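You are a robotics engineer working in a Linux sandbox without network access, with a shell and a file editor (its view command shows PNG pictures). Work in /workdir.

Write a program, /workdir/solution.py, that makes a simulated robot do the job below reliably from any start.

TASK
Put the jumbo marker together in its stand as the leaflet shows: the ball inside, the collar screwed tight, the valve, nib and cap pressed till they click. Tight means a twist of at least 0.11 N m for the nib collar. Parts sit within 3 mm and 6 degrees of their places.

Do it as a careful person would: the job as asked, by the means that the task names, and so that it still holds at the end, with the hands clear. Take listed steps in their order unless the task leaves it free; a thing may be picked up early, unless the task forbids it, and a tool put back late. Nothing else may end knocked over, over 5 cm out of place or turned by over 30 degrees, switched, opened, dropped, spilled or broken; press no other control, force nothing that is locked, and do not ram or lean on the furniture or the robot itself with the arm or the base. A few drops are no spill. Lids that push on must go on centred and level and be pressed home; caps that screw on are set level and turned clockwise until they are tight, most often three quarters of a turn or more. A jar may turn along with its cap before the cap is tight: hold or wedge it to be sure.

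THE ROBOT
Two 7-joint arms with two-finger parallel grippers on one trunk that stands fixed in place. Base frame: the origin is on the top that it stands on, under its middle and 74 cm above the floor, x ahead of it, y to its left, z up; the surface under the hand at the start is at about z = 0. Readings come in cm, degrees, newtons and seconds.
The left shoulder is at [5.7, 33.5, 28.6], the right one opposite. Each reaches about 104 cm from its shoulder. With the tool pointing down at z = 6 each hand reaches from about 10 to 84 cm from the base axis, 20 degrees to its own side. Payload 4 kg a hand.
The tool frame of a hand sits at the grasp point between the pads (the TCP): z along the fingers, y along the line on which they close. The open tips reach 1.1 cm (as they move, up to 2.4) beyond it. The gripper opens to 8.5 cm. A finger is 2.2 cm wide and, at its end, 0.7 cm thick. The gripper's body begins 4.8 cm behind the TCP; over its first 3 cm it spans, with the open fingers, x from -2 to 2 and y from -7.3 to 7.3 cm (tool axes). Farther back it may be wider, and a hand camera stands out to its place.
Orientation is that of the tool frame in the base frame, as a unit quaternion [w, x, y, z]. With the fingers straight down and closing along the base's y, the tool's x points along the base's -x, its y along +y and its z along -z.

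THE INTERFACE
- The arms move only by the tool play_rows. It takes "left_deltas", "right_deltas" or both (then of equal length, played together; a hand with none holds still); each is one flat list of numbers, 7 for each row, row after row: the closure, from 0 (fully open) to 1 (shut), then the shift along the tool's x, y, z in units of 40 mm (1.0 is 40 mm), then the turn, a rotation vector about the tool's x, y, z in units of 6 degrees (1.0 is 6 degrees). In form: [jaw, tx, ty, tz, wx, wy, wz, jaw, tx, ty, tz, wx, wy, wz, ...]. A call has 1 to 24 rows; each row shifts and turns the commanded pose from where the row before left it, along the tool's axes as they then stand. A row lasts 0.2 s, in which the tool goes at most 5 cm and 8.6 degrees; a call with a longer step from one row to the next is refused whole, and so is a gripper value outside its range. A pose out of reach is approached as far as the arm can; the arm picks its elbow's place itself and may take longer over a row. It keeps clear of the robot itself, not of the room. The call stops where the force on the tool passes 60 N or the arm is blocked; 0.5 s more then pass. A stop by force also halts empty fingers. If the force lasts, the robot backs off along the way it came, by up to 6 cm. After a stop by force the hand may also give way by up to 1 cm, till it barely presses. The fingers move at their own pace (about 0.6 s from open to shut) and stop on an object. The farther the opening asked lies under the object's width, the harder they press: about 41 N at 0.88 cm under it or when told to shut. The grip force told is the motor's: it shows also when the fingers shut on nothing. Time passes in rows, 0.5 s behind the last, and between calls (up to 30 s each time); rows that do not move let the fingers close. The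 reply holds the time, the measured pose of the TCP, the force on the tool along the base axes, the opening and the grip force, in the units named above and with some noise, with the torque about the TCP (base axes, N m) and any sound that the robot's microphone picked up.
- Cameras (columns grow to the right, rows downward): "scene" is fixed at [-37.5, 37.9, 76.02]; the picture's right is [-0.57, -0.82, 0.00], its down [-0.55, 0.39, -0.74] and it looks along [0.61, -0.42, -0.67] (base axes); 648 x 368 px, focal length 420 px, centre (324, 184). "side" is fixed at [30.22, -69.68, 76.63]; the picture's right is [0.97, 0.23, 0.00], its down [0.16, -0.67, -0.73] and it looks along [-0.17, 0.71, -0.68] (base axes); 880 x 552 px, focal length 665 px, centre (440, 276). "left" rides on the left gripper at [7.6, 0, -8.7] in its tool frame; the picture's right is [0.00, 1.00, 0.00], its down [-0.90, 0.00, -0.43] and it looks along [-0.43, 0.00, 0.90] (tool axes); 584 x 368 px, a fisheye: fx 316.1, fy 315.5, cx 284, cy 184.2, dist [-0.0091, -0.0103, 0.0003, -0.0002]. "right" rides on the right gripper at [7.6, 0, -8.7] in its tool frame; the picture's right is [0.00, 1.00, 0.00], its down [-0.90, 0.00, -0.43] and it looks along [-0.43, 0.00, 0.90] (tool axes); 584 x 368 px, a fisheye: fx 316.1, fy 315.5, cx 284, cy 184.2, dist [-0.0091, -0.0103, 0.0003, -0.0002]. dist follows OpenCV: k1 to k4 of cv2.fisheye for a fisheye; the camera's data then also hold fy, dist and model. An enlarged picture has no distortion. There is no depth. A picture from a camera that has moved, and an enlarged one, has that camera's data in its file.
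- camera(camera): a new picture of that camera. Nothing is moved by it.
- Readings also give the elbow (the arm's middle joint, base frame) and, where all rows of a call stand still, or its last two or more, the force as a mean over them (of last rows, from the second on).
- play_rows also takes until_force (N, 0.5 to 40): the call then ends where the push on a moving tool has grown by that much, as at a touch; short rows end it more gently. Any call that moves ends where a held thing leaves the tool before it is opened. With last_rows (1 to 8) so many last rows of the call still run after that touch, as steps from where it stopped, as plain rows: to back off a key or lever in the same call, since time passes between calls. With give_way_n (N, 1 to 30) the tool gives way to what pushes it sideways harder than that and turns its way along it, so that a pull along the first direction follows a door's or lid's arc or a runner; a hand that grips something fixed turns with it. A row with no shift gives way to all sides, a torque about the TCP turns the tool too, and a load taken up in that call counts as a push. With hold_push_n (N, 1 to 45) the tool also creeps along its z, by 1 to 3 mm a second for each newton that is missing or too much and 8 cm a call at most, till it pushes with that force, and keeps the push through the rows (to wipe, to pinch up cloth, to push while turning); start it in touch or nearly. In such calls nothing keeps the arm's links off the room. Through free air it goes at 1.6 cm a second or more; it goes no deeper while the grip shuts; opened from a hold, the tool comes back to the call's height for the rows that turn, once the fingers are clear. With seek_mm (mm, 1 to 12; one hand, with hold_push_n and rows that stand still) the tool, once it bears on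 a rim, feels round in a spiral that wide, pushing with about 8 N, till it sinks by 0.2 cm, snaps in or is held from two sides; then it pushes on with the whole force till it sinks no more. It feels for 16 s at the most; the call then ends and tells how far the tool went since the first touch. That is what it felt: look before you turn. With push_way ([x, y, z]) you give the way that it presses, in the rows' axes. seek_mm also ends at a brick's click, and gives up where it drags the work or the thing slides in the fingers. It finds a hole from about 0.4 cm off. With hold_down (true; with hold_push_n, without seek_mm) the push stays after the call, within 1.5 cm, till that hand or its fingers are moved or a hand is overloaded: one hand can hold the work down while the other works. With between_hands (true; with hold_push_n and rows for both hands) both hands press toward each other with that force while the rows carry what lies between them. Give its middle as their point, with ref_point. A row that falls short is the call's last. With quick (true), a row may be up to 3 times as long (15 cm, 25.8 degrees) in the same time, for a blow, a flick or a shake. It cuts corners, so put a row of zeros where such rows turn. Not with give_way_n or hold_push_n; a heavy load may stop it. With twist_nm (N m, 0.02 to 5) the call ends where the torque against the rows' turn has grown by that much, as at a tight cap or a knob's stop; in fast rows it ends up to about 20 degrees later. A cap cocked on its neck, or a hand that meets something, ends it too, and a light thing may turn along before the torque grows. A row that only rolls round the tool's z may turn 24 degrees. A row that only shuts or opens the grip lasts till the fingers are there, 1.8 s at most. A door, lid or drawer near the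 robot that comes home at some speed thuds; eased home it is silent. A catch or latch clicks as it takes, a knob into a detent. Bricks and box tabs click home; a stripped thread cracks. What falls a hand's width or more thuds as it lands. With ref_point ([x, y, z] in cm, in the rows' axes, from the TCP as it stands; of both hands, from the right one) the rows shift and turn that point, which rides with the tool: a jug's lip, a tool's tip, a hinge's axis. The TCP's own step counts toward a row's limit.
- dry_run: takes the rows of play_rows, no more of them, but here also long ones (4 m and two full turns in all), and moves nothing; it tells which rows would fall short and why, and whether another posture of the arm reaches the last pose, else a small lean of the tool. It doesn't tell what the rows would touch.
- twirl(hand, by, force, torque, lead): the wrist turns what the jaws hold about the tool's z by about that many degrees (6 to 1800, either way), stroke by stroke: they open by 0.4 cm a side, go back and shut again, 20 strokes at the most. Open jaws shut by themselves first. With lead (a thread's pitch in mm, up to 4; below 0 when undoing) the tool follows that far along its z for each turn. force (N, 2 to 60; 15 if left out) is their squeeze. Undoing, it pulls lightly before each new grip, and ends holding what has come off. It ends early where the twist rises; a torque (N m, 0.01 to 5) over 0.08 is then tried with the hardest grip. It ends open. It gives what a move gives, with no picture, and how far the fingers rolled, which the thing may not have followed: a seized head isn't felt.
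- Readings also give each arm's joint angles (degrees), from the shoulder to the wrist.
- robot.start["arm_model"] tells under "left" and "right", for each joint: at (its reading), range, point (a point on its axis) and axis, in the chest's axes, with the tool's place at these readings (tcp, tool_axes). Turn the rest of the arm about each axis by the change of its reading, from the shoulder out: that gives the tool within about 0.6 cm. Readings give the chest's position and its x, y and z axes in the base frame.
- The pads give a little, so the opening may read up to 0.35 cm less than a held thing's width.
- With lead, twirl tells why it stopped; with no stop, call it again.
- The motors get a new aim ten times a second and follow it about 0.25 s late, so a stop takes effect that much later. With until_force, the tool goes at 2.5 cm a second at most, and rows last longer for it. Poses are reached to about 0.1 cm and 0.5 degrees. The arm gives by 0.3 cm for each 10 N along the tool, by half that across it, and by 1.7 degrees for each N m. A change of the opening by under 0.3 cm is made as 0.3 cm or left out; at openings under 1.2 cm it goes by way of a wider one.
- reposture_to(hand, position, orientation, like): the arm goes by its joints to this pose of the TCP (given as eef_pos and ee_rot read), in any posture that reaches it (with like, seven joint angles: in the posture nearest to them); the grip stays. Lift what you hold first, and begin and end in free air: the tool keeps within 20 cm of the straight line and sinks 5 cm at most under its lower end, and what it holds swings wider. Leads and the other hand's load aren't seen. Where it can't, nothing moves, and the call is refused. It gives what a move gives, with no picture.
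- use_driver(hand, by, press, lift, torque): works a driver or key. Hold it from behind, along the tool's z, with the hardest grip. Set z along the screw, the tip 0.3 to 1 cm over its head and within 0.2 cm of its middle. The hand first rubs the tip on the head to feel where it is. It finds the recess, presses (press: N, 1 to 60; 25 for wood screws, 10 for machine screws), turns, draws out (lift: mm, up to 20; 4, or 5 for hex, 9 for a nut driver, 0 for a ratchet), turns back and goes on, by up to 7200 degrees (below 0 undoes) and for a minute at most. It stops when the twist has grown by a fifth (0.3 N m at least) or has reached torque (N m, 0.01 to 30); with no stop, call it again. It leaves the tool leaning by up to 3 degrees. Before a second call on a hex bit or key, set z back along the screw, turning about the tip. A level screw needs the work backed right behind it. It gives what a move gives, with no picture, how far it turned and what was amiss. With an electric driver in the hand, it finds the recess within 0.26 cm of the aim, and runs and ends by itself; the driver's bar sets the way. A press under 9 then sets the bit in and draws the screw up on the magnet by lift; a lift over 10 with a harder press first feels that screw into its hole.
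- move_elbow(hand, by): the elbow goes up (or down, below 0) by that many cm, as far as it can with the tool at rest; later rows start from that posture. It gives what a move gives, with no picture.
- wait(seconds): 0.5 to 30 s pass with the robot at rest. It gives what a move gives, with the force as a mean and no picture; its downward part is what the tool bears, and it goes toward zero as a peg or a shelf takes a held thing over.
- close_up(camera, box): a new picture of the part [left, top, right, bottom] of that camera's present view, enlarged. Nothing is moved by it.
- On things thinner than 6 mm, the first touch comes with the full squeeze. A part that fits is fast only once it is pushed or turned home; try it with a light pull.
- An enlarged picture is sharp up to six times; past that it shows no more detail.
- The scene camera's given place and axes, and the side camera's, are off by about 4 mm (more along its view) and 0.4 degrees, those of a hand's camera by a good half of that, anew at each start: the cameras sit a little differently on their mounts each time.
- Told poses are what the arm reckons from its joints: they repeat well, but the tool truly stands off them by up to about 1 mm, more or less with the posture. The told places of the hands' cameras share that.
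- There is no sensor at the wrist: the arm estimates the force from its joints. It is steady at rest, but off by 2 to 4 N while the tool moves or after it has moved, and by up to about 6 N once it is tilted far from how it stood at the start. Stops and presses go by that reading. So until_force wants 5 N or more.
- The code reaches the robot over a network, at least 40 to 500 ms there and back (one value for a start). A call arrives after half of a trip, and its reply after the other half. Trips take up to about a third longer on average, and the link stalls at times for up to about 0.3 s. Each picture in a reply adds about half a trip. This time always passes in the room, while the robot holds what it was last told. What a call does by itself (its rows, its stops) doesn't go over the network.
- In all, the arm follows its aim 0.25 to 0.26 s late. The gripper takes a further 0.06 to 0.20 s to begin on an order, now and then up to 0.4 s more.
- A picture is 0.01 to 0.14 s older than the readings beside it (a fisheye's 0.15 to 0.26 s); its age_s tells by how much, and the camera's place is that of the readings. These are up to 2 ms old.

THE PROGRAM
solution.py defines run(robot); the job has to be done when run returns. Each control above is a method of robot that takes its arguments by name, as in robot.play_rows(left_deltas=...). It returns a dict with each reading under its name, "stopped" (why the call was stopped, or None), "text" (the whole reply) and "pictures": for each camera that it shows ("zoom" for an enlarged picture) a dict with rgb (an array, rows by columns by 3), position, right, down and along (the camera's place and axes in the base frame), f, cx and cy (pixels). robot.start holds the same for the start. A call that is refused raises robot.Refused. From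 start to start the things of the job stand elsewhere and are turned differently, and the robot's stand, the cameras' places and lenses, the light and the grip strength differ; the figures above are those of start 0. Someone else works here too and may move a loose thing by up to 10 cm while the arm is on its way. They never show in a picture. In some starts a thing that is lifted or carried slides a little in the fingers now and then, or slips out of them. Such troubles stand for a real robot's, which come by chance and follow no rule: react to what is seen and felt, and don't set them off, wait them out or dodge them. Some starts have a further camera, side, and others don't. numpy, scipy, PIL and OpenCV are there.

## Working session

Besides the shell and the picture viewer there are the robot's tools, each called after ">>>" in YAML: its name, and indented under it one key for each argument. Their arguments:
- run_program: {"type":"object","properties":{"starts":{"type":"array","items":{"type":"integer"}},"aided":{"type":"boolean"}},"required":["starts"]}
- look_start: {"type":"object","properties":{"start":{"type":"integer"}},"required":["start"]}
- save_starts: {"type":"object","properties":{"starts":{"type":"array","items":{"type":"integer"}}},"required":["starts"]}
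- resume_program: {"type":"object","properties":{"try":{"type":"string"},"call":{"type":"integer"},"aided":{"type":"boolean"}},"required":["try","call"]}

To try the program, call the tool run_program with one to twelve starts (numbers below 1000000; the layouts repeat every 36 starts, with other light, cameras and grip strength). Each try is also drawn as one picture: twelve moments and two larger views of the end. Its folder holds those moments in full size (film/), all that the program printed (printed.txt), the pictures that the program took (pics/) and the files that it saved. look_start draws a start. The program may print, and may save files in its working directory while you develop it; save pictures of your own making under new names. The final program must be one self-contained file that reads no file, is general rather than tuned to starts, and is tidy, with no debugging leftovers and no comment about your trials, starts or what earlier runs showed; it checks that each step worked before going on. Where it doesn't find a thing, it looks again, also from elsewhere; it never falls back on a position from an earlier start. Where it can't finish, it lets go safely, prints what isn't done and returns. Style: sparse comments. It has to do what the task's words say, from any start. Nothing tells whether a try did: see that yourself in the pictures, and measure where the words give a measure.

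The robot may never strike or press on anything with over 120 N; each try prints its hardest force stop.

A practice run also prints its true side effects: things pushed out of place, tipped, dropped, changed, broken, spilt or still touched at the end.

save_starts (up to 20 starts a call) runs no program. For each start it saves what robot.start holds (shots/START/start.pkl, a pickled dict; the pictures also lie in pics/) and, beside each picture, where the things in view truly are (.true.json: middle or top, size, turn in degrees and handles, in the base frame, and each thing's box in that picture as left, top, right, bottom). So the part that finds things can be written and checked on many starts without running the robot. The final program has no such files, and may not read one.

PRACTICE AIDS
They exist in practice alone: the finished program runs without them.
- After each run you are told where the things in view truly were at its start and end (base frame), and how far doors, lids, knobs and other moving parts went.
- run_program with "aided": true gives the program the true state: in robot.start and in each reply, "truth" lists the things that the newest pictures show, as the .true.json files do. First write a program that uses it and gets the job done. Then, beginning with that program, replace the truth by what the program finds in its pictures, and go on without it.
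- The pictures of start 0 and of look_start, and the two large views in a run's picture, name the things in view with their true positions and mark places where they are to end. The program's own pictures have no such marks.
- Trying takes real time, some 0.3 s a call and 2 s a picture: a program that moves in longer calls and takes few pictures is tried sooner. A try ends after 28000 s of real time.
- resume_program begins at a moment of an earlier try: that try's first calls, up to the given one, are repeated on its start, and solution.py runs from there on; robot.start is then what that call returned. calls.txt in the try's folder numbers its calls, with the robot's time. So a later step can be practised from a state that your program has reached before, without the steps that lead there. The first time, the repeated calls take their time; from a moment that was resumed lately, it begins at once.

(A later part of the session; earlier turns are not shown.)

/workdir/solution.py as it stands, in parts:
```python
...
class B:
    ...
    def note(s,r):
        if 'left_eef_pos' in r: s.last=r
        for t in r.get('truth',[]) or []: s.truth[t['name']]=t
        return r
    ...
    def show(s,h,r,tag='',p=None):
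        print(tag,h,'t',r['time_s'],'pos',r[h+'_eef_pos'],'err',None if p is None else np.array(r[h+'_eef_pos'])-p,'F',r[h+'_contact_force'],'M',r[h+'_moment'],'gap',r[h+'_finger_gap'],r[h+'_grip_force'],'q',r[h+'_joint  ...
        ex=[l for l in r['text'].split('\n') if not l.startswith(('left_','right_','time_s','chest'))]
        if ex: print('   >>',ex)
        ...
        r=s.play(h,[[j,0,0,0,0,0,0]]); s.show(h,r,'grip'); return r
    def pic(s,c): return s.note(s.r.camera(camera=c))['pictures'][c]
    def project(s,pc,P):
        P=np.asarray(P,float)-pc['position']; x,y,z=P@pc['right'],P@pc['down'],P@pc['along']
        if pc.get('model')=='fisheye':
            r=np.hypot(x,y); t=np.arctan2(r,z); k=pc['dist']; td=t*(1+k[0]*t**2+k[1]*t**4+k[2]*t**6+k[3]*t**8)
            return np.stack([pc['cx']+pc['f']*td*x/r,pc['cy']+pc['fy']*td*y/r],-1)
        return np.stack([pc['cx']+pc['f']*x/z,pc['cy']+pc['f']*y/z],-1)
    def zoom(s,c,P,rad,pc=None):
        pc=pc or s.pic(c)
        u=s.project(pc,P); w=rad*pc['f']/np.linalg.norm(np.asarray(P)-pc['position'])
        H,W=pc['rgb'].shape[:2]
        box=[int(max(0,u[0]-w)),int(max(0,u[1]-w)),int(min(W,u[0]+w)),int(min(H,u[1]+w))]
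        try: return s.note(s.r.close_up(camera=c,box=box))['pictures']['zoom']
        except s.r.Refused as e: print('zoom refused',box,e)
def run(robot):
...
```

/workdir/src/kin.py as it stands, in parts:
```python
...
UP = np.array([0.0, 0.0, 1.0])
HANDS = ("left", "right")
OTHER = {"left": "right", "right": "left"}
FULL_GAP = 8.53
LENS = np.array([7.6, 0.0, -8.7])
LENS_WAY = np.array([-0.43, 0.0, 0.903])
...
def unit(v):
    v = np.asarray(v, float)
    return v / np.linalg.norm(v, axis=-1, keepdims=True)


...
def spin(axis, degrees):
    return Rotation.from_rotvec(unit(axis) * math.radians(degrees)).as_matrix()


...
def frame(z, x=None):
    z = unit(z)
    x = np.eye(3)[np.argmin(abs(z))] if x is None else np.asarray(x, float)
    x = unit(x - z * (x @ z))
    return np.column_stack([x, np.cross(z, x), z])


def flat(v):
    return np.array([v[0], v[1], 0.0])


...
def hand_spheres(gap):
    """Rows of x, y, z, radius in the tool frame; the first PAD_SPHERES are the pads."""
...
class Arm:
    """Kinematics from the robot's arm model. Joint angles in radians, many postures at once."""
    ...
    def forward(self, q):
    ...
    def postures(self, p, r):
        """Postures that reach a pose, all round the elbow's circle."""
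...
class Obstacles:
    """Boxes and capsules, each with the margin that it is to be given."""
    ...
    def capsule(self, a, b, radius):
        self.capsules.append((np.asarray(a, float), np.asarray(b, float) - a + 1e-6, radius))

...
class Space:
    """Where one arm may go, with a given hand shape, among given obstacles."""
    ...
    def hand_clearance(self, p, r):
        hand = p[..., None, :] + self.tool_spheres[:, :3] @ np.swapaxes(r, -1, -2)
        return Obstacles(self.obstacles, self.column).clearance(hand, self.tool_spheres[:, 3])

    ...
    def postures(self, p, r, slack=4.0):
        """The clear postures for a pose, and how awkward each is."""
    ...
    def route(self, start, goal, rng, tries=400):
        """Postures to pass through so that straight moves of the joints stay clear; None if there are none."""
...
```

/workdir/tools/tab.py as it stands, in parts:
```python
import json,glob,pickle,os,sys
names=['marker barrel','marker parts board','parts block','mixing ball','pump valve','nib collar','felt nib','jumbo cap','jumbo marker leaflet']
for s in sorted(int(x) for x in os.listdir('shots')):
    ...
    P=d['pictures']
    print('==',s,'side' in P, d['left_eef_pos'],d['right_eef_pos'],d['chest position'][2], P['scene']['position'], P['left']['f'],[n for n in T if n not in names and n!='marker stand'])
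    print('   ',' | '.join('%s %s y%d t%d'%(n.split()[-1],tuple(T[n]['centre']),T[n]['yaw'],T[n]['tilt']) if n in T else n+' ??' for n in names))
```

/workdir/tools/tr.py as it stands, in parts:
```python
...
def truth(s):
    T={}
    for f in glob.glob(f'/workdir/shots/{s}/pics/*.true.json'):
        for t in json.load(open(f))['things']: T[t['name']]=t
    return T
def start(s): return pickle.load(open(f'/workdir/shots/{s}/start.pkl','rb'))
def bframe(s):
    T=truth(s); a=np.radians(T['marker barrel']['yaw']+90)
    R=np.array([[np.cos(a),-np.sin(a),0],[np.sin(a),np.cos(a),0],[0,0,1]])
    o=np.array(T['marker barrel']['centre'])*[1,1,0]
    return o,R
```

```bash
cd /workdir; cat > src/dev.py <<'E'


# ================= dev only
import pickle, time
np.set_printoptions(precision=2,suppress=True,linewidth=170)
def q2R(q): return Rotation.from_quat([q[1],q[2],q[3],q[0]]).as_matrix()
def R2q(R):
    x,y,z,w=Rotation.from_matrix(R).as_quat(); return [float(w),float(x),float(y),float(z)]
def project(pc,P):
    P=np.asarray(P,float)-pc['position']; x,y,z=P@pc['right'],P@pc['down'],P@pc['along']
    if pc.get('model')=='fisheye':
        r=np.hypot(x,y); t=np.arctan2(r,z); k=pc['dist']; td=t*(1+k[0]*t**2+k[1]*t**4+k[2]*t**6+k[3]*t**8)
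        return np.stack([pc['cx']+pc['f']*td*x/r,pc['cy']+pc['fy']*td*y/r],-1)
    return np.stack([pc['cx']+pc['f']*x/z,pc['cy']+pc['f']*y/z],-1)
class B:
    def __init__(s,robot):
        s.r=robot; s.last=robot.start; s.jaw={h:0 for h in HANDS}; s.truth={}; s.rng=np.random.default_rng(0)
        s.note(robot.start); s.aim={h:s.pose(h) for h in HANDS}
        s.arms={h:Arm(robot.start['arm_model'][h],np.array(robot.start['chest position'])) for h in HANDS}
        s.cam={h:robot.start['pictures'][h] for h in HANDS}; s.top=13.0; s.quiet=False
    def note(s,r):
        if 'left_eef_pos' in r: s.last=r
        for t in r.get('truth',[]) or []: s.truth[t['name']]=t
        return r
    def pose(s,h): return np.array(s.last[h+'_eef_pos']),q2R(s.last[h+'_ee_rot'])
    def q(s,h): return np.radians(s.last[h+'_joint angles'])
    def room(s):
        T=s.truth; s.o=flat(T['marker barrel']['centre']); s.R=spin(UP,T['marker barrel']['yaw']+90)
    def obstacles(s,h):
        O=Obstacles(); o,R=s.o,s.R; T=s.truth
        O.box([20,0,-10],np.eye(3),[200,200,10]); O.box(o+R@[4,0,0],R,[12,24,1.2]); O.box(o+R@[2,15,1.2],R,[7.5,2.2,1.2])
        O.box(o+R@[64,0,50],R,[20,200,200]); O.box(o+R@[35,-104,0],R,[19,50,31],1); O.box(o+R@[35,-104,0],R,[12,48,44],1)
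        L=T['jumbo marker leaflet']; LR=spin(UP,L['yaw']+90)@spin([0,1,0],36.07)
        O.box(L['centre'],LR,[0.3,21,16.4],1.0)
        O.capsule(o+[0,0,2],o+[0,0,s.top-1],1.6); O.box(o+[0,0,2],R,[3.6,3.6,1.5])
        O.capsule([-1.4,0,10],[-15.7,0,72],3); O.capsule([-14,0,84],[-11,0,84],9); O.box([-1.5,0,8.8],np.eye(3),[9,3,1.5],0.7); O.capsule([0,0,0],[0,0,4],5.3)
        k=OTHER[h]; a=s.arms[k]; O.capsule(a.foot,a.shoulder,5.4); O.capsule(a.shoulder,a.shoulder,7.6)
        p,r,pts,_=a.forward(s.q(k)[None]); p,r,pts=p[0],r[0],pts[0]
        O.capsule(pts[1],pts[3],6.8); O.capsule(pts[3],pts[5],6.3); O.capsule(pts[5],p-r[:,2]*12,5)
        O.box(p+r@[0,0,-4],r,[2,3.5+s.last[k+'_finger_gap']/2,6.4],1); O.box(p+r@[2,0,-12.3],r,[7.6,4.5,4],0.7)
        return O
    def space(s,h,gap=None): return Space(s.arms[h],s.obstacles(h),hand_spheres(s.last[h+'_finger_gap'] if gap is None else gap))
    def travel(s,h,p,R,like=None):
        p=np.array(p,float); S=s.space(h); Q,c=S.postures(p,R); q0=s.q(h)
        hc=S.hand_clearance(p,R)
        if not len(Q) or hc<0: print('NO POSTURE',h,p,len(Q),hc); return False
        c=c+0.5*np.linalg.norm(Q-q0,axis=1)
        for i in np.argsort(c)[:3]:
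            t=time.time(); path=S.route(q0,Q[i],s.rng)
            if path is None: print('no route'); continue
            for q in path:
                pp,rr=s.arms[h].forward(q[None])[:2]
                try: r=s.note(s.r.reposture_to(hand=h,position=[float(v) for v in pp[0]],orientation=R2q(rr[0]),like=[float(v) for v in np.degrees(q)]))
                except s.r.Refused as e: print('REFUSED',np.degrees(q0),np.degrees(q),e); return False
                s.aim[h]=(pp[0],rr[0]) if not r['stopped'] else s.pose(h)
                s.show(h,r,'travel dq %s'%np.degrees(s.q(h)-q).round(0),pp[0])
                if r['stopped']: return False
            return True
        return False
    def rows(s,h,p,R,jaw=None,step=3.0,turn=7.0):
        p0,R0=s.aim[h]
        jaw=s.jaw[h] if jaw is None else jaw
        rv=Rotation.from_matrix(R0.T@R).as_rotvec()
        n=max(1,math.ceil(np.linalg.norm(p-p0)/step),math.ceil(np.degrees(np.linalg.norm(rv))/turn))
        return [[jaw,*((R0@Rotation.from_rotvec(rv*i/n).as_matrix()).T@(p-p0)/n/4),*(np.degrees(rv)/n/6)] for i in range(n)]
    def play(s,h,rows,**k):
        for i in range(0,len(rows),24):
            r=s.note(s.r.play_rows(**{h+'_deltas':[float(v) for x in rows[i:i+24] for v in x]},**k))
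            s.jaw[h]=rows[-1][0]
            if r['stopped']: break
        return r
    def go(s,h,p,R=None,jaw=None,step=3.0,turn=7.0,still=0,**k):
        p=np.array(p,float); R=s.aim[h][1] if R is None else R
        rows=s.rows(h,p,R,jaw,step,turn); rows+=[[rows[-1][0],0,0,0,0,0,0]]*still
        r=s.play(h,rows,**k); s.aim[h]=(p,R) if not r['stopped'] else s.pose(h); s.show(h,r,'go',p); return r
    def show(s,h,r,tag='',p=None):
        if s.quiet and not r['stopped']: return
        print(tag,h[0],'t',r['time_s'],r[h+'_eef_pos'],'e',None if p is None else np.array(r[h+'_eef_pos'])-p,'F',r[h+'_contact_force'],'M',r[h+'_moment'],'gap',r[h+'_finger_gap'],r[h+'_grip_force'],'q',np.round(r[h+'_joint angles']).astype(int))
        ex=[l for l in r['text'].split('\n') if not l.startswith(('left_','right_','time_s','chest','left joints','right joints'))]
        if ex: print('   >>',ex)
    def grip(s,h,gap):
        r=s.play(h,[[min(1,max(0,1-gap/FULL_GAP)),0,0,0,0,0,0]]); s.show(h,r,'grip'); return r
    def pic(s,c): return s.note(s.r.camera(camera=c))['pictures'][c]
    def handcam(s,h):
        p,R=s.pose(h); c=dict(s.cam[h]); c.update(position=p+R@LENS,right=R[:,1],along=R@unit(LENS_WAY),down=np.cross(R@unit(LENS_WAY),R[:,1])); return c
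    def zoom(s,c,P,rad):
        pc=s.handcam(c) if c in HANDS else s.r.start['pictures'][c]
        u=project(pc,P); w=rad*pc['f']/np.linalg.norm(np.asarray(P)-pc['position'])
        H,W=pc['rgb'].shape[:2]
        box=[int(max(0,u[0]-w)),int(max(0,u[1]-w)),int(min(W,u[0]+w)),int(min(H,u[1]+w))]
        try: return s.note(s.r.close_up(camera=c,box=box))['pictures']['zoom']
        except s.r.Refused as e: print('zoom refused',box,e)
def view_pose(target,way,dist,xhint,raise_deg=12):
    """camera looks along way at target; the target is raise_deg above the picture's middle"""
    lw=spin([0,1,0],raise_deg)@unit(LENS_WAY)
    R=frame(way,xhint)@frame(lw,[1,0,0]).T
    return np.asarray(target)-unit(way)*dist-R@LENS,R
E
cat > src/e3.py <<'E'
def run(robot):
    b=B(robot); b.room(); D=frame(-UP,[-1,0,0]); out=[]
    b.travel('left',[30,32,36],D)
    h='right'
    for n in ['pump valve','nib collar','jumbo cap','felt nib','marker barrel']:
        c=np.array(b.truth[n]['centre'])
        if n=='marker barrel': c=c+[0,0,4]
        for way in ([0,0,-1],heading(60,-55),heading(170,-55),heading(110,-30) if n=='marker barrel' else heading(-70,-65)):
            for x in (heading(a) for a in (0,-90,90,180)) if way[2]==-1 else [UP,-UP,np.cross(UP,way),-np.cross(UP,way)]:
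                p,R=view_pose(c,way,22,x)
                S=b.space(h)
                if S.hand_clearance(p,R)>1 and len(S.postures(p,R)[0]) and b.travel(h,p,R):
                    out.append((n,c,b.zoom(h,c,3.4))); break
    pickle.dump(out,open('views.pkl','wb'))
    b.travel(h,[24,-12,20],D)
    for d in ([0,0,0],[.05,0,0],[.05,0,0],[.05,0,0],[-.05,0,0],[-.05,0,0],[0,.05,0],[0,.05,0],[0,0,-1],[0,0,1],[0,0,-6],[0,0,6]):
        b.go(h,b.aim[h][0]+d)
E
cat src/kin.py src/dev.py src/e3.py > solution.py
```

```text
(no output)
```

>>> run_program:
  starts: [2]
  aided: true

```text
start 2: the program ran to its end; ended at 171 s after 55 calls; force stops 0; side effects: none; picture: runs/007_start2/film.png
truly, at the start (base frame, cm): mixing ball middle [28.0, 13.7, 2.9], turned -98.0 degrees; pump valve middle [19.3, -7.7, 2.1], turned -150.0 degrees; nib collar middle [13.6, -17.3, 2.5], turned -109.0 degrees; felt nib middle [24.8, -3.6, 1.8], turned -178.0 degrees; jumbo cap middle [20.8, -12.7, 2.6], turned 63.0 degrees; jumbo marker leaflet middle [50.2, -2.4, 13.3], turned -107.0 degrees; gift box middle [42.1, -67.6, 36.6], turned -98.0 degrees; marker barrel middle [18.8, -0.2, 7.4], turned -98.0 degrees; parts block middle [22.9, 14.4, 1.8], turned -98.0 degrees; marker stand middle [18.8, -0.2, 3.2], turned -98.0 degrees; marker parts board middle [22.8, -0.7, 0.6], turned -98.0 degrees; window handle middle [69.9, 1.3, 68.7], turned to 0.0 degrees (shut 0.0, open 90.0)
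truly, at the end (base frame, cm): mixing ball middle [28.0, 13.7, 2.9], turned -98.0 degrees; pump valve middle [19.3, -7.7, 2.1], turned -150.0 degrees; nib collar middle [13.6, -17.3, 2.5], turned -109.0 degrees; felt nib middle [24.8, -3.6, 1.8], turned -178.0 degrees; jumbo cap middle [20.8, -12.7, 2.6], turned 63.0 degrees; marker barrel middle [18.8, -0.2, 7.4], turned -98.0 degrees; marker stand middle [18.8, -0.2, 3.2], turned -98.0 degrees; marker parts board middle [22.8, -0.7, 0.6], turned -98.0 degrees; jumbo marker leaflet middle [50.2, -2.4, 13.3], turned -107.0 degrees; parts block middle [22.9, 14.4, 1.8], turned -98.0 degrees
truly, parts that move: window handle turns from 0 (shut) to 90 (open) degrees: 0 at the start, 0 to 0 on the way, 0 at the end
  -37   45 -147]
travel dq [-0.  0. -0.  0.  0. -0. -0.] r t 125.4 [29.72, -2.12, 17.94] e [-0.06  0.02 -0.02] F [-0.8, 1.2, -1.2] M [-0.05, 0.13, 0.02] gap 8.52 0.1 q [  1  60 -59  84   6  83 115]
travel dq [-1.  0. -1. -0.  0. -0. -0.] r t 138.6 [7.09, -13.54, 21.43] e [ 0.05 -0.03 -0.04] F [-0.4, 3.2, -5.3] M [0.25, 0.71, 0.16] gap 8.52 0.1 q [   6   40  -20  131  -31   74 -116]
travel dq [-0.  0.  0.  0. -0.  0.  0.] r t 141.9 [23.22, -12.33, 12.61] e [ 0.02 -0.03 -0.03] F [-0.3, 2.2, -2.5] M [0.27, 0.29, 0.14] gap 8.52 0.0 q [  -4   57   14  137  -61   78 -163]
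travel dq [-8.  0. -8. -0.  1.  0. -1.] r t 158.2 [24.07, -12.02, 19.98] e [ 0.07 -0.02 -0.02] F [-1.7, -0.2, -1.1] M [-0.01, -0.32, 0.03] gap 8.52 0.1 q [ 41   5  -8 124   1  52 130]
go r t 159.2 [24.07, -12.02, 19.98] e [ 0.07 -0.02 -0.02] F [-1.7, -0.3, -1.1] M [-0.02, -0.31, 0.03] gap 8.52 0.1 q [ 41   5  -8 124   1  52 130]
go r t 160.3 [24.07, -12.02, 19.98] e [ 0.02 -0.02 -0.02] F [-1.8, -0.3, -1.0] M [0.0, -0.34, 0.03] gap 8.52 0.0 q [ 41   5  -8 124   1  52 130]
go r t 161.3 [24.07, -12.02, 19.98] e [-0.03 -0.02 -0.02] F [-1.7, -0.3, -1.0] M [-0.02, -0.31, 0.02] gap 8.52 0.2 q [ 41   5  -8 124   1  52 130]
go r t 162.3 [24.15, -11.97, 19.95] e [ 0.    0.03 -0.05] F [-1.4, -1.0, -0.9] M [0.1, -0.26, 0.0] gap 8.52 0.0 q [ 41   5  -8 124   1  52 130]
go r t 163.4 [24.14, -11.97, 19.96] e [ 0.04  0.03 -0.04] F [-1.3, -1.1, -0.9] M [0.11, -0.25, -0.01] gap 8.52 0.0 q [ 41   5  -8 124   1  52 130]
go r t 164.4 [24.04, -12.02, 19.98] e [-0.01 -0.02 -0.02] F [-1.5, -0.3, -0.4] M [0.05, -0.24, 0.04] gap 8.52 0.0 q [ 41   5  -8 124   1  51 130]
go r t 165.5 [24.05, -12.02, 19.98] e [ 0.   -0.07 -0.02] F [-1.4, -0.4, -0.5] M [0.07, -0.21, 0.04] gap 8.52 0.0 q [ 41   5  -8 124   1  51 130]
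go r t 166.5 [24.08, -11.88, 19.95] e [ 0.03  0.02 -0.05] F [-0.4, -0.7, -0.4] M [0.15, -0.13, 0.04] gap 8.52 0.1 q [ 41   5  -8 124   1  52 130]
go r t 167.5 [24.0, -11.92, 18.97] e [-0.05 -0.02 -0.03] F [0.7, 1.0, -0.3] M [-0.05, 0.08, 0.14] gap 8.52 0.0 q [ 47   6  -2 125   0  49 131]
go r t 168.6 [24.03, -11.92, 19.99] e [-0.02 -0.02 -0.01] F [-0.8, -0.3, -0.4] M [0.16, -0.1, -0.15] gap 8.52 0.0 q [ 46   4  -3 124   0  51 131]
go r t 169.8 [24.01, -11.9, 13.99] e [-0.04  0.   -0.01] F [0.8, 0.1, 0.6] M [-0.06, 0.16, 0.09] gap 8.52 0.0 q [ 46  12  -3 130   1  38 130]
go r t 171.1 [23.98, -11.91, 20.01] e [-0.07 -0.01  0.01] F [0.2, 1.4, -1.3] M [0.01, 0.07, -0.19] gap 8.52 0.1 q [ 45   4  -4 124   0  51 131]
```

```bash
cd /workdir; head -40 runs/007_start2/printed.txt | cut -c1-190; python3 - <<'E'
import pickle,cv2,numpy as np
V=pickle.load(open('runs/007_start2/views.pkl','rb'))
print([v[0] for v in V])
ims=[cv2.resize(v[2]['rgb'],(380,380),interpolation=cv2.INTER_AREA) for v in V]
while len(ims)%4: ims.append(ims[0]*0)
cv2.imwrite('/tmp/a.png',np.hstack([np.vstack(ims[i:i+4]) for i in range(0,len(ims),4)])[...,::-1])
E
```

```text
travel dq [-1.  0. -1.  0. -0. -0.  0.] l t 2.8 [30.05, 32.03, 36.0] e [0.05 0.03 0.  ] F [0.1, -1.6, -1.4] M [0.32, -0.05, 0.19] gap 8.52 0.2 q [ 66 -19  45 107  13  86 156]
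travel dq [-0. -1.  0. -0. -0.  1.  0.] r t 12.3 [13.93, -7.69, 13.83] e [-0.    0.01 -0.04] F [0.2, 2.8, -1.1] M [-0.25, 0.13, 0.15] gap 8.52 0.1 q [-34 -39 -89 134 -40  46 -30]
travel dq [ 0. -0.  0. -0. -0.  0.  1.] r t 16.9 [21.62, -8.13, 14.81] e [ 0.   -0.02 -0.01] F [0.6, 1.9, -0.8] M [-0.11, 0.07, 0.23] gap 8.52 0.0 q [  4  30 -49 118   4  52 -65]
travel dq [ 2. -2.  4.  0. -2. -1.  2.] r t 19.8 [12.4, 10.68, 32.44] e [-0.04  0.01  0.01] F [1.8, 0.0, -1.4] M [0.18, 0.27, 0.1] gap 8.52 0.0 q [ 32  22 -62  90  14  69 -66]
travel dq [ 0.  0.  0.  0.  0. -0.  0.] r t 25.1 [15.9, 1.53, 10.45] e [-0.04 -0.01 -0.05] F [-0.6, 1.5, -0.8] M [-0.07, -0.01, -0.23] gap 8.52 0.1 q [  96   48   16   89    6   79 -154]
travel dq [-0. -0. -0. -0.  0.  0.  0.] r t 27.8 [25.49, -10.63, 19.47] e [ 0.03 -0.01  0.03] F [-0.6, 3.7, -1.5] M [-0.51, 0.0, -0.25] gap 8.52 0.1 q [ 102   37   40  105   11   77 -144]
travel dq [-0. -0. -0.  0.  0. -0. -0.] r t 30.1 [13.56, -11.95, 14.25] e [-0.04 -0.02 -0.02] F [1.0, 0.8, -1.6] M [0.03, 0.15, -0.08] gap 8.52 0.0 q [ 106   16   38  130   -6   50 -154]
travel dq [ 2.  0.  2.  0. -0.  0.  0.] r t 38.0 [15.89, -17.7, 15.2] e [-0.03  0.01 -0.02] F [0.5, 1.5, -2.2] M [-0.16, 0.33, -0.03] gap 8.52 0.0 q [ 33  10   2 136 -18  52 -28]
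travel dq [-0.  1. -1. -0.  0.  1. -1.] r t 48.4 [10.24, -8.01, 10.95] e [0.   0.05 0.05] F [0.0, 1.5, -0.8] M [-0.13, -0.08, -0.2] gap 8.52 0.0 q [ 56  58 -63 107  40  90 149]
REFUSED [ 56.   58.  -62.7 107.4  40.5  90.2 149. ] [-32.74 -43.98 -73.26 140.73 -44.65  51.26 -10.95] it found no way there; nothing moved
travel dq [-0.  1. -1. -0.  0.  0. -0.] r t 52.3 [12.9, -18.57, 15.88] e [ 0.02 -0.05 -0.02] F [2.0, 2.5, -0.6] M [-0.18, 0.42, -0.3] gap 8.52 0.0 q [ 13  50 -77 122  27  80 149]
travel dq [ 0.  0. -0. -0. -0.  0. -0.] r t 54.2 [20.82, -7.29, 14.4] e [0.02 0.04 0.03] F [-0.6, -0.1, -0.5] M [0.03, -0.19, -0.08] gap 8.52 0.0 q [ 18  46 -76 115  45  75 154]
travel dq [ 1. -0.  1.  0. -1. -0.  1.] r t 65.8 [23.07, -13.12, 15.27] e [-0.05 -0.01 -0.05] F [0.7, 0.7, -0.5] M [-0.09, 0.06, 0.08] gap 8.52 0.1 q [  9  22 -30 121  -6  54 -44]
travel dq [ 0. -0.  1.  0. -0. -0.  1.] r t 70.1 [20.79, -12.61, 15.51] e [ 0.03 -0.01 -0.02] F [0.3, 0.2, -0.7] M [0.0, -0.02, -0.22] gap 8.52 0.0 q [ 15  24 -63 126  33  58  11]
travel dq [ 1. -0.  0. -0.  0.  0.  0.] r t 73.2 [24.81, -8.92, 13.54] e [ 0.01  0.05 -0.03] F [-1.0, 1.3, -0.8] M [-0.08, -0.17, -0.07] gap 8.52 0.1 q [ -9  24 -65 134  30  28  13]
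travel dq [ 0. -0.  0.  0.  1. -0. -1.] r t 79.8 [23.65, -5.69, 14.51] e [ 0.03 -0.05 -0.01] F [-0.8, -0.3, -1.3] M [0.28, -0.23, -0.08] gap 8.52 0.0 q [ -4  22 -73 141  69  24 113]
travel dq [ 1. -0.  1. -0. -1.  0.  1.] r t 89.5 [27.12, -3.97, 14.51] e [ 0.    0.04 -0.01] F [0.0, 0.4, -1.3] M [0.09, -0.18, 0.05] gap 8.52 0.1 q [ 24  31 -22 106  -8  58 -50]
travel dq [ 0.  0.  0. -0. -0.  0.  0.] r t 92.0 [36.75, -3.17, 18.99] e [ 0.05  0.03 -0.01] F [0.9, 2.0, -1.1] M [-0.38, 0.07, -0.14] gap 8.52 0.0 q [ 30  22 -18 104   7  50 -34]
travel dq [ 1. -0.  1. -0. -1. -0.  1.] r t 95.4 [24.75, -3.49, 14.76] e [-0.01  0.01  0.03] F [1.1, 1.9, 0.1] M [-0.07, 0.13, -0.12] gap 8.52 0.0 q [ 32  31 -46 110  32  62  15]
travel dq [-0.  0. -0. -0.  0.  0. -0.] r t 97.9 [36.18, -5.07, 16.75] e [ 0.04 -0.01  0.02] F [-0.2, 1.9, -0.8] M [-0.34, 0.01, -0.16] gap 8.52 0.1 q [ 28  24 -26 107  20  51  26]
travel dq [ 0.  0. -0. -0.  0.  0. -0.] r t 105.8 [13.46, -0.21, 23.22] e [ 0.03 -0.01  0.05] F [-0.1, 1.0, -1.2] M [0.02, 0.03, -0.23] gap 8.52 0.1 q [  48   14  -50  113   28   63 -111]
travel dq [ 1.  0.  0.  0.  0. -0. -1.] r t 110.7 [17.64, -2.3, 24.15] e [ 0.02 -0.06  0.03] F [-0.2, 1.4, -1.4] M [-0.19, 0.02, 0.04] gap 8.52 0.1 q [ -18  -24  -65  128  -37   45 -147]
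travel dq [-0.  0. -0.  0.  0. -0. -0.] r t 125.4 [29.72, -2.12, 17.94] e [-0.06  0.02 -0.02] F [-0.8, 1.2, -1.2] M [-0.05, 0.13, 0.02] gap 8.52 0.1 q [  1  60 -59  84   6  83 115]
travel dq [-1.  0. -1. -0.  0. -0. -0.] r t 138.6 [7.09, -13.54, 21.43] e [ 0.05 -0.03 -0.04] F [-0.4, 3.2, -5.3] M [0.25, 0.71, 0.16] gap 8.52 0.1 q [   6   40  -20  131  -31   74 -116]
travel dq [-0.  0.  0.  0. -0.  0.  0.] r t 141.9 [23.22, -12.33, 12.61] e [ 0.02 -0.03 -0.03] F [-0.3, 2.2, -2.5] M [0.27, 0.29, 0.14] gap 8.52 0.0 q [  -4   57   14  137  -61   78 -163]
travel dq [-8.  0. -8. -0.  1.  0. -1.] r t 158.2 [24.07, -12.02, 19.98] e [ 0.07 -0.02 -0.02] F [-1.7, -0.2, -1.1] M [-0.01, -0.32, 0.03] gap 8.52 0.1 q [ 41   5  -8 124   1  52 130]
go r t 159.2 [24.07, -12.02, 19.98] e [ 0.07 -0.02 -0.02] F [-1.7, -0.3, -1.1] M [-0.02, -0.31, 0.03] gap 8.52 0.1 q [ 41   5  -8 124   1  52 130]
go r t 160.3 [24.07, -12.02, 19.98] e [ 0.02 -0.02 -0.02] F [-1.8, -0.3, -1.0] M [0.0, -0.34, 0.03] gap 8.52 0.0 q [ 41   5  -8 124   1  52 130]
go r t 161.3 [24.07, -12.02, 19.98] e [-0.03 -0.02 -0.02] F [-1.7, -0.3, -1.0] M [-0.02, -0.31, 0.02] gap 8.52 0.2 q [ 41   5  -8 124   1  52 130]
go r t 162.3 [24.15, -11.97, 19.95] e [ 0.    0.03 -0.05] F [-1.4, -1.0, -0.9] M [0.1, -0.26, 0.0] gap 8.52 0.0 q [ 41   5  -8 124   1  52 130]
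go r t 163.4 [24.14, -11.97, 19.96] e [ 0.04  0.03 -0.04] F [-1.3, -1.1, -0.9] M [0.11, -0.25, -0.01] gap 8.52 0.0 q [ 41   5  -8 124   1  52 130]
go r t 164.4 [24.04, -12.02, 19.98] e [-0.01 -0.02 -0.02] F [-1.5, -0.3, -0.4] M [0.05, -0.24, 0.04] gap 8.52 0.0 q [ 41   5  -8 124   1  51 130]
go r t 165.5 [24.05, -12.02, 19.98] e [ 0.   -0.07 -0.02] F [-1.4, -0.4, -0.5] M [0.07, -0.21, 0.04] gap 8.52 0.0 q [ 41   5  -8 124   1  51 130]
go r t 166.5 [24.08, -11.88, 19.95] e [ 0.03  0.02 -0.05] F [-0.4, -0.7, -0.4] M [0.15, -0.13, 0.04] gap 8.52 0.1 q [ 41   5  -8 124   1  52 130]
go r t 167.5 [24.0, -11.92, 18.97] e [-0.05 -0.02 -0.03] F [0.7, 1.0, -0.3] M [-0.05, 0.08, 0.14] gap 8.52 0.0 q [ 47   6  -2 125   0  49 131]
go r t 168.6 [24.03, -11.92, 19.99] e [-0.02 -0.02 -0.01] F [-0.8, -0.3, -0.4] M [0.16, -0.1, -0.15] gap 8.52 0.0 q [ 46   4  -3 124   0  51 131]
go r t 169.8 [24.01, -11.9, 13.99] e [-0.04  0.   -0.01] F [0.8, 0.1, 0.6] M [-0.06, 0.16, 0.09] gap 8.52 0.0 q [ 46  12  -3 130   1  38 130]
go r t 171.1 [23.98, -11.91, 20.01] e [-0.07 -0.01  0.01] F [0.2, 1.4, -1.3] M [0.01, 0.07, -0.19] gap 8.52 0.1 q [ 45   4  -4 124   0  51 131]
['pump valve', 'pump valve', 'pump valve', 'nib collar', 'nib collar', 'nib collar', 'jumbo cap', 'jumbo cap', 'jumbo cap', 'felt nib', 'felt nib', 'felt nib', 'felt nib', 'marker barrel', 'marker barrel', 'marker barrel', 'marker barrel']
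```

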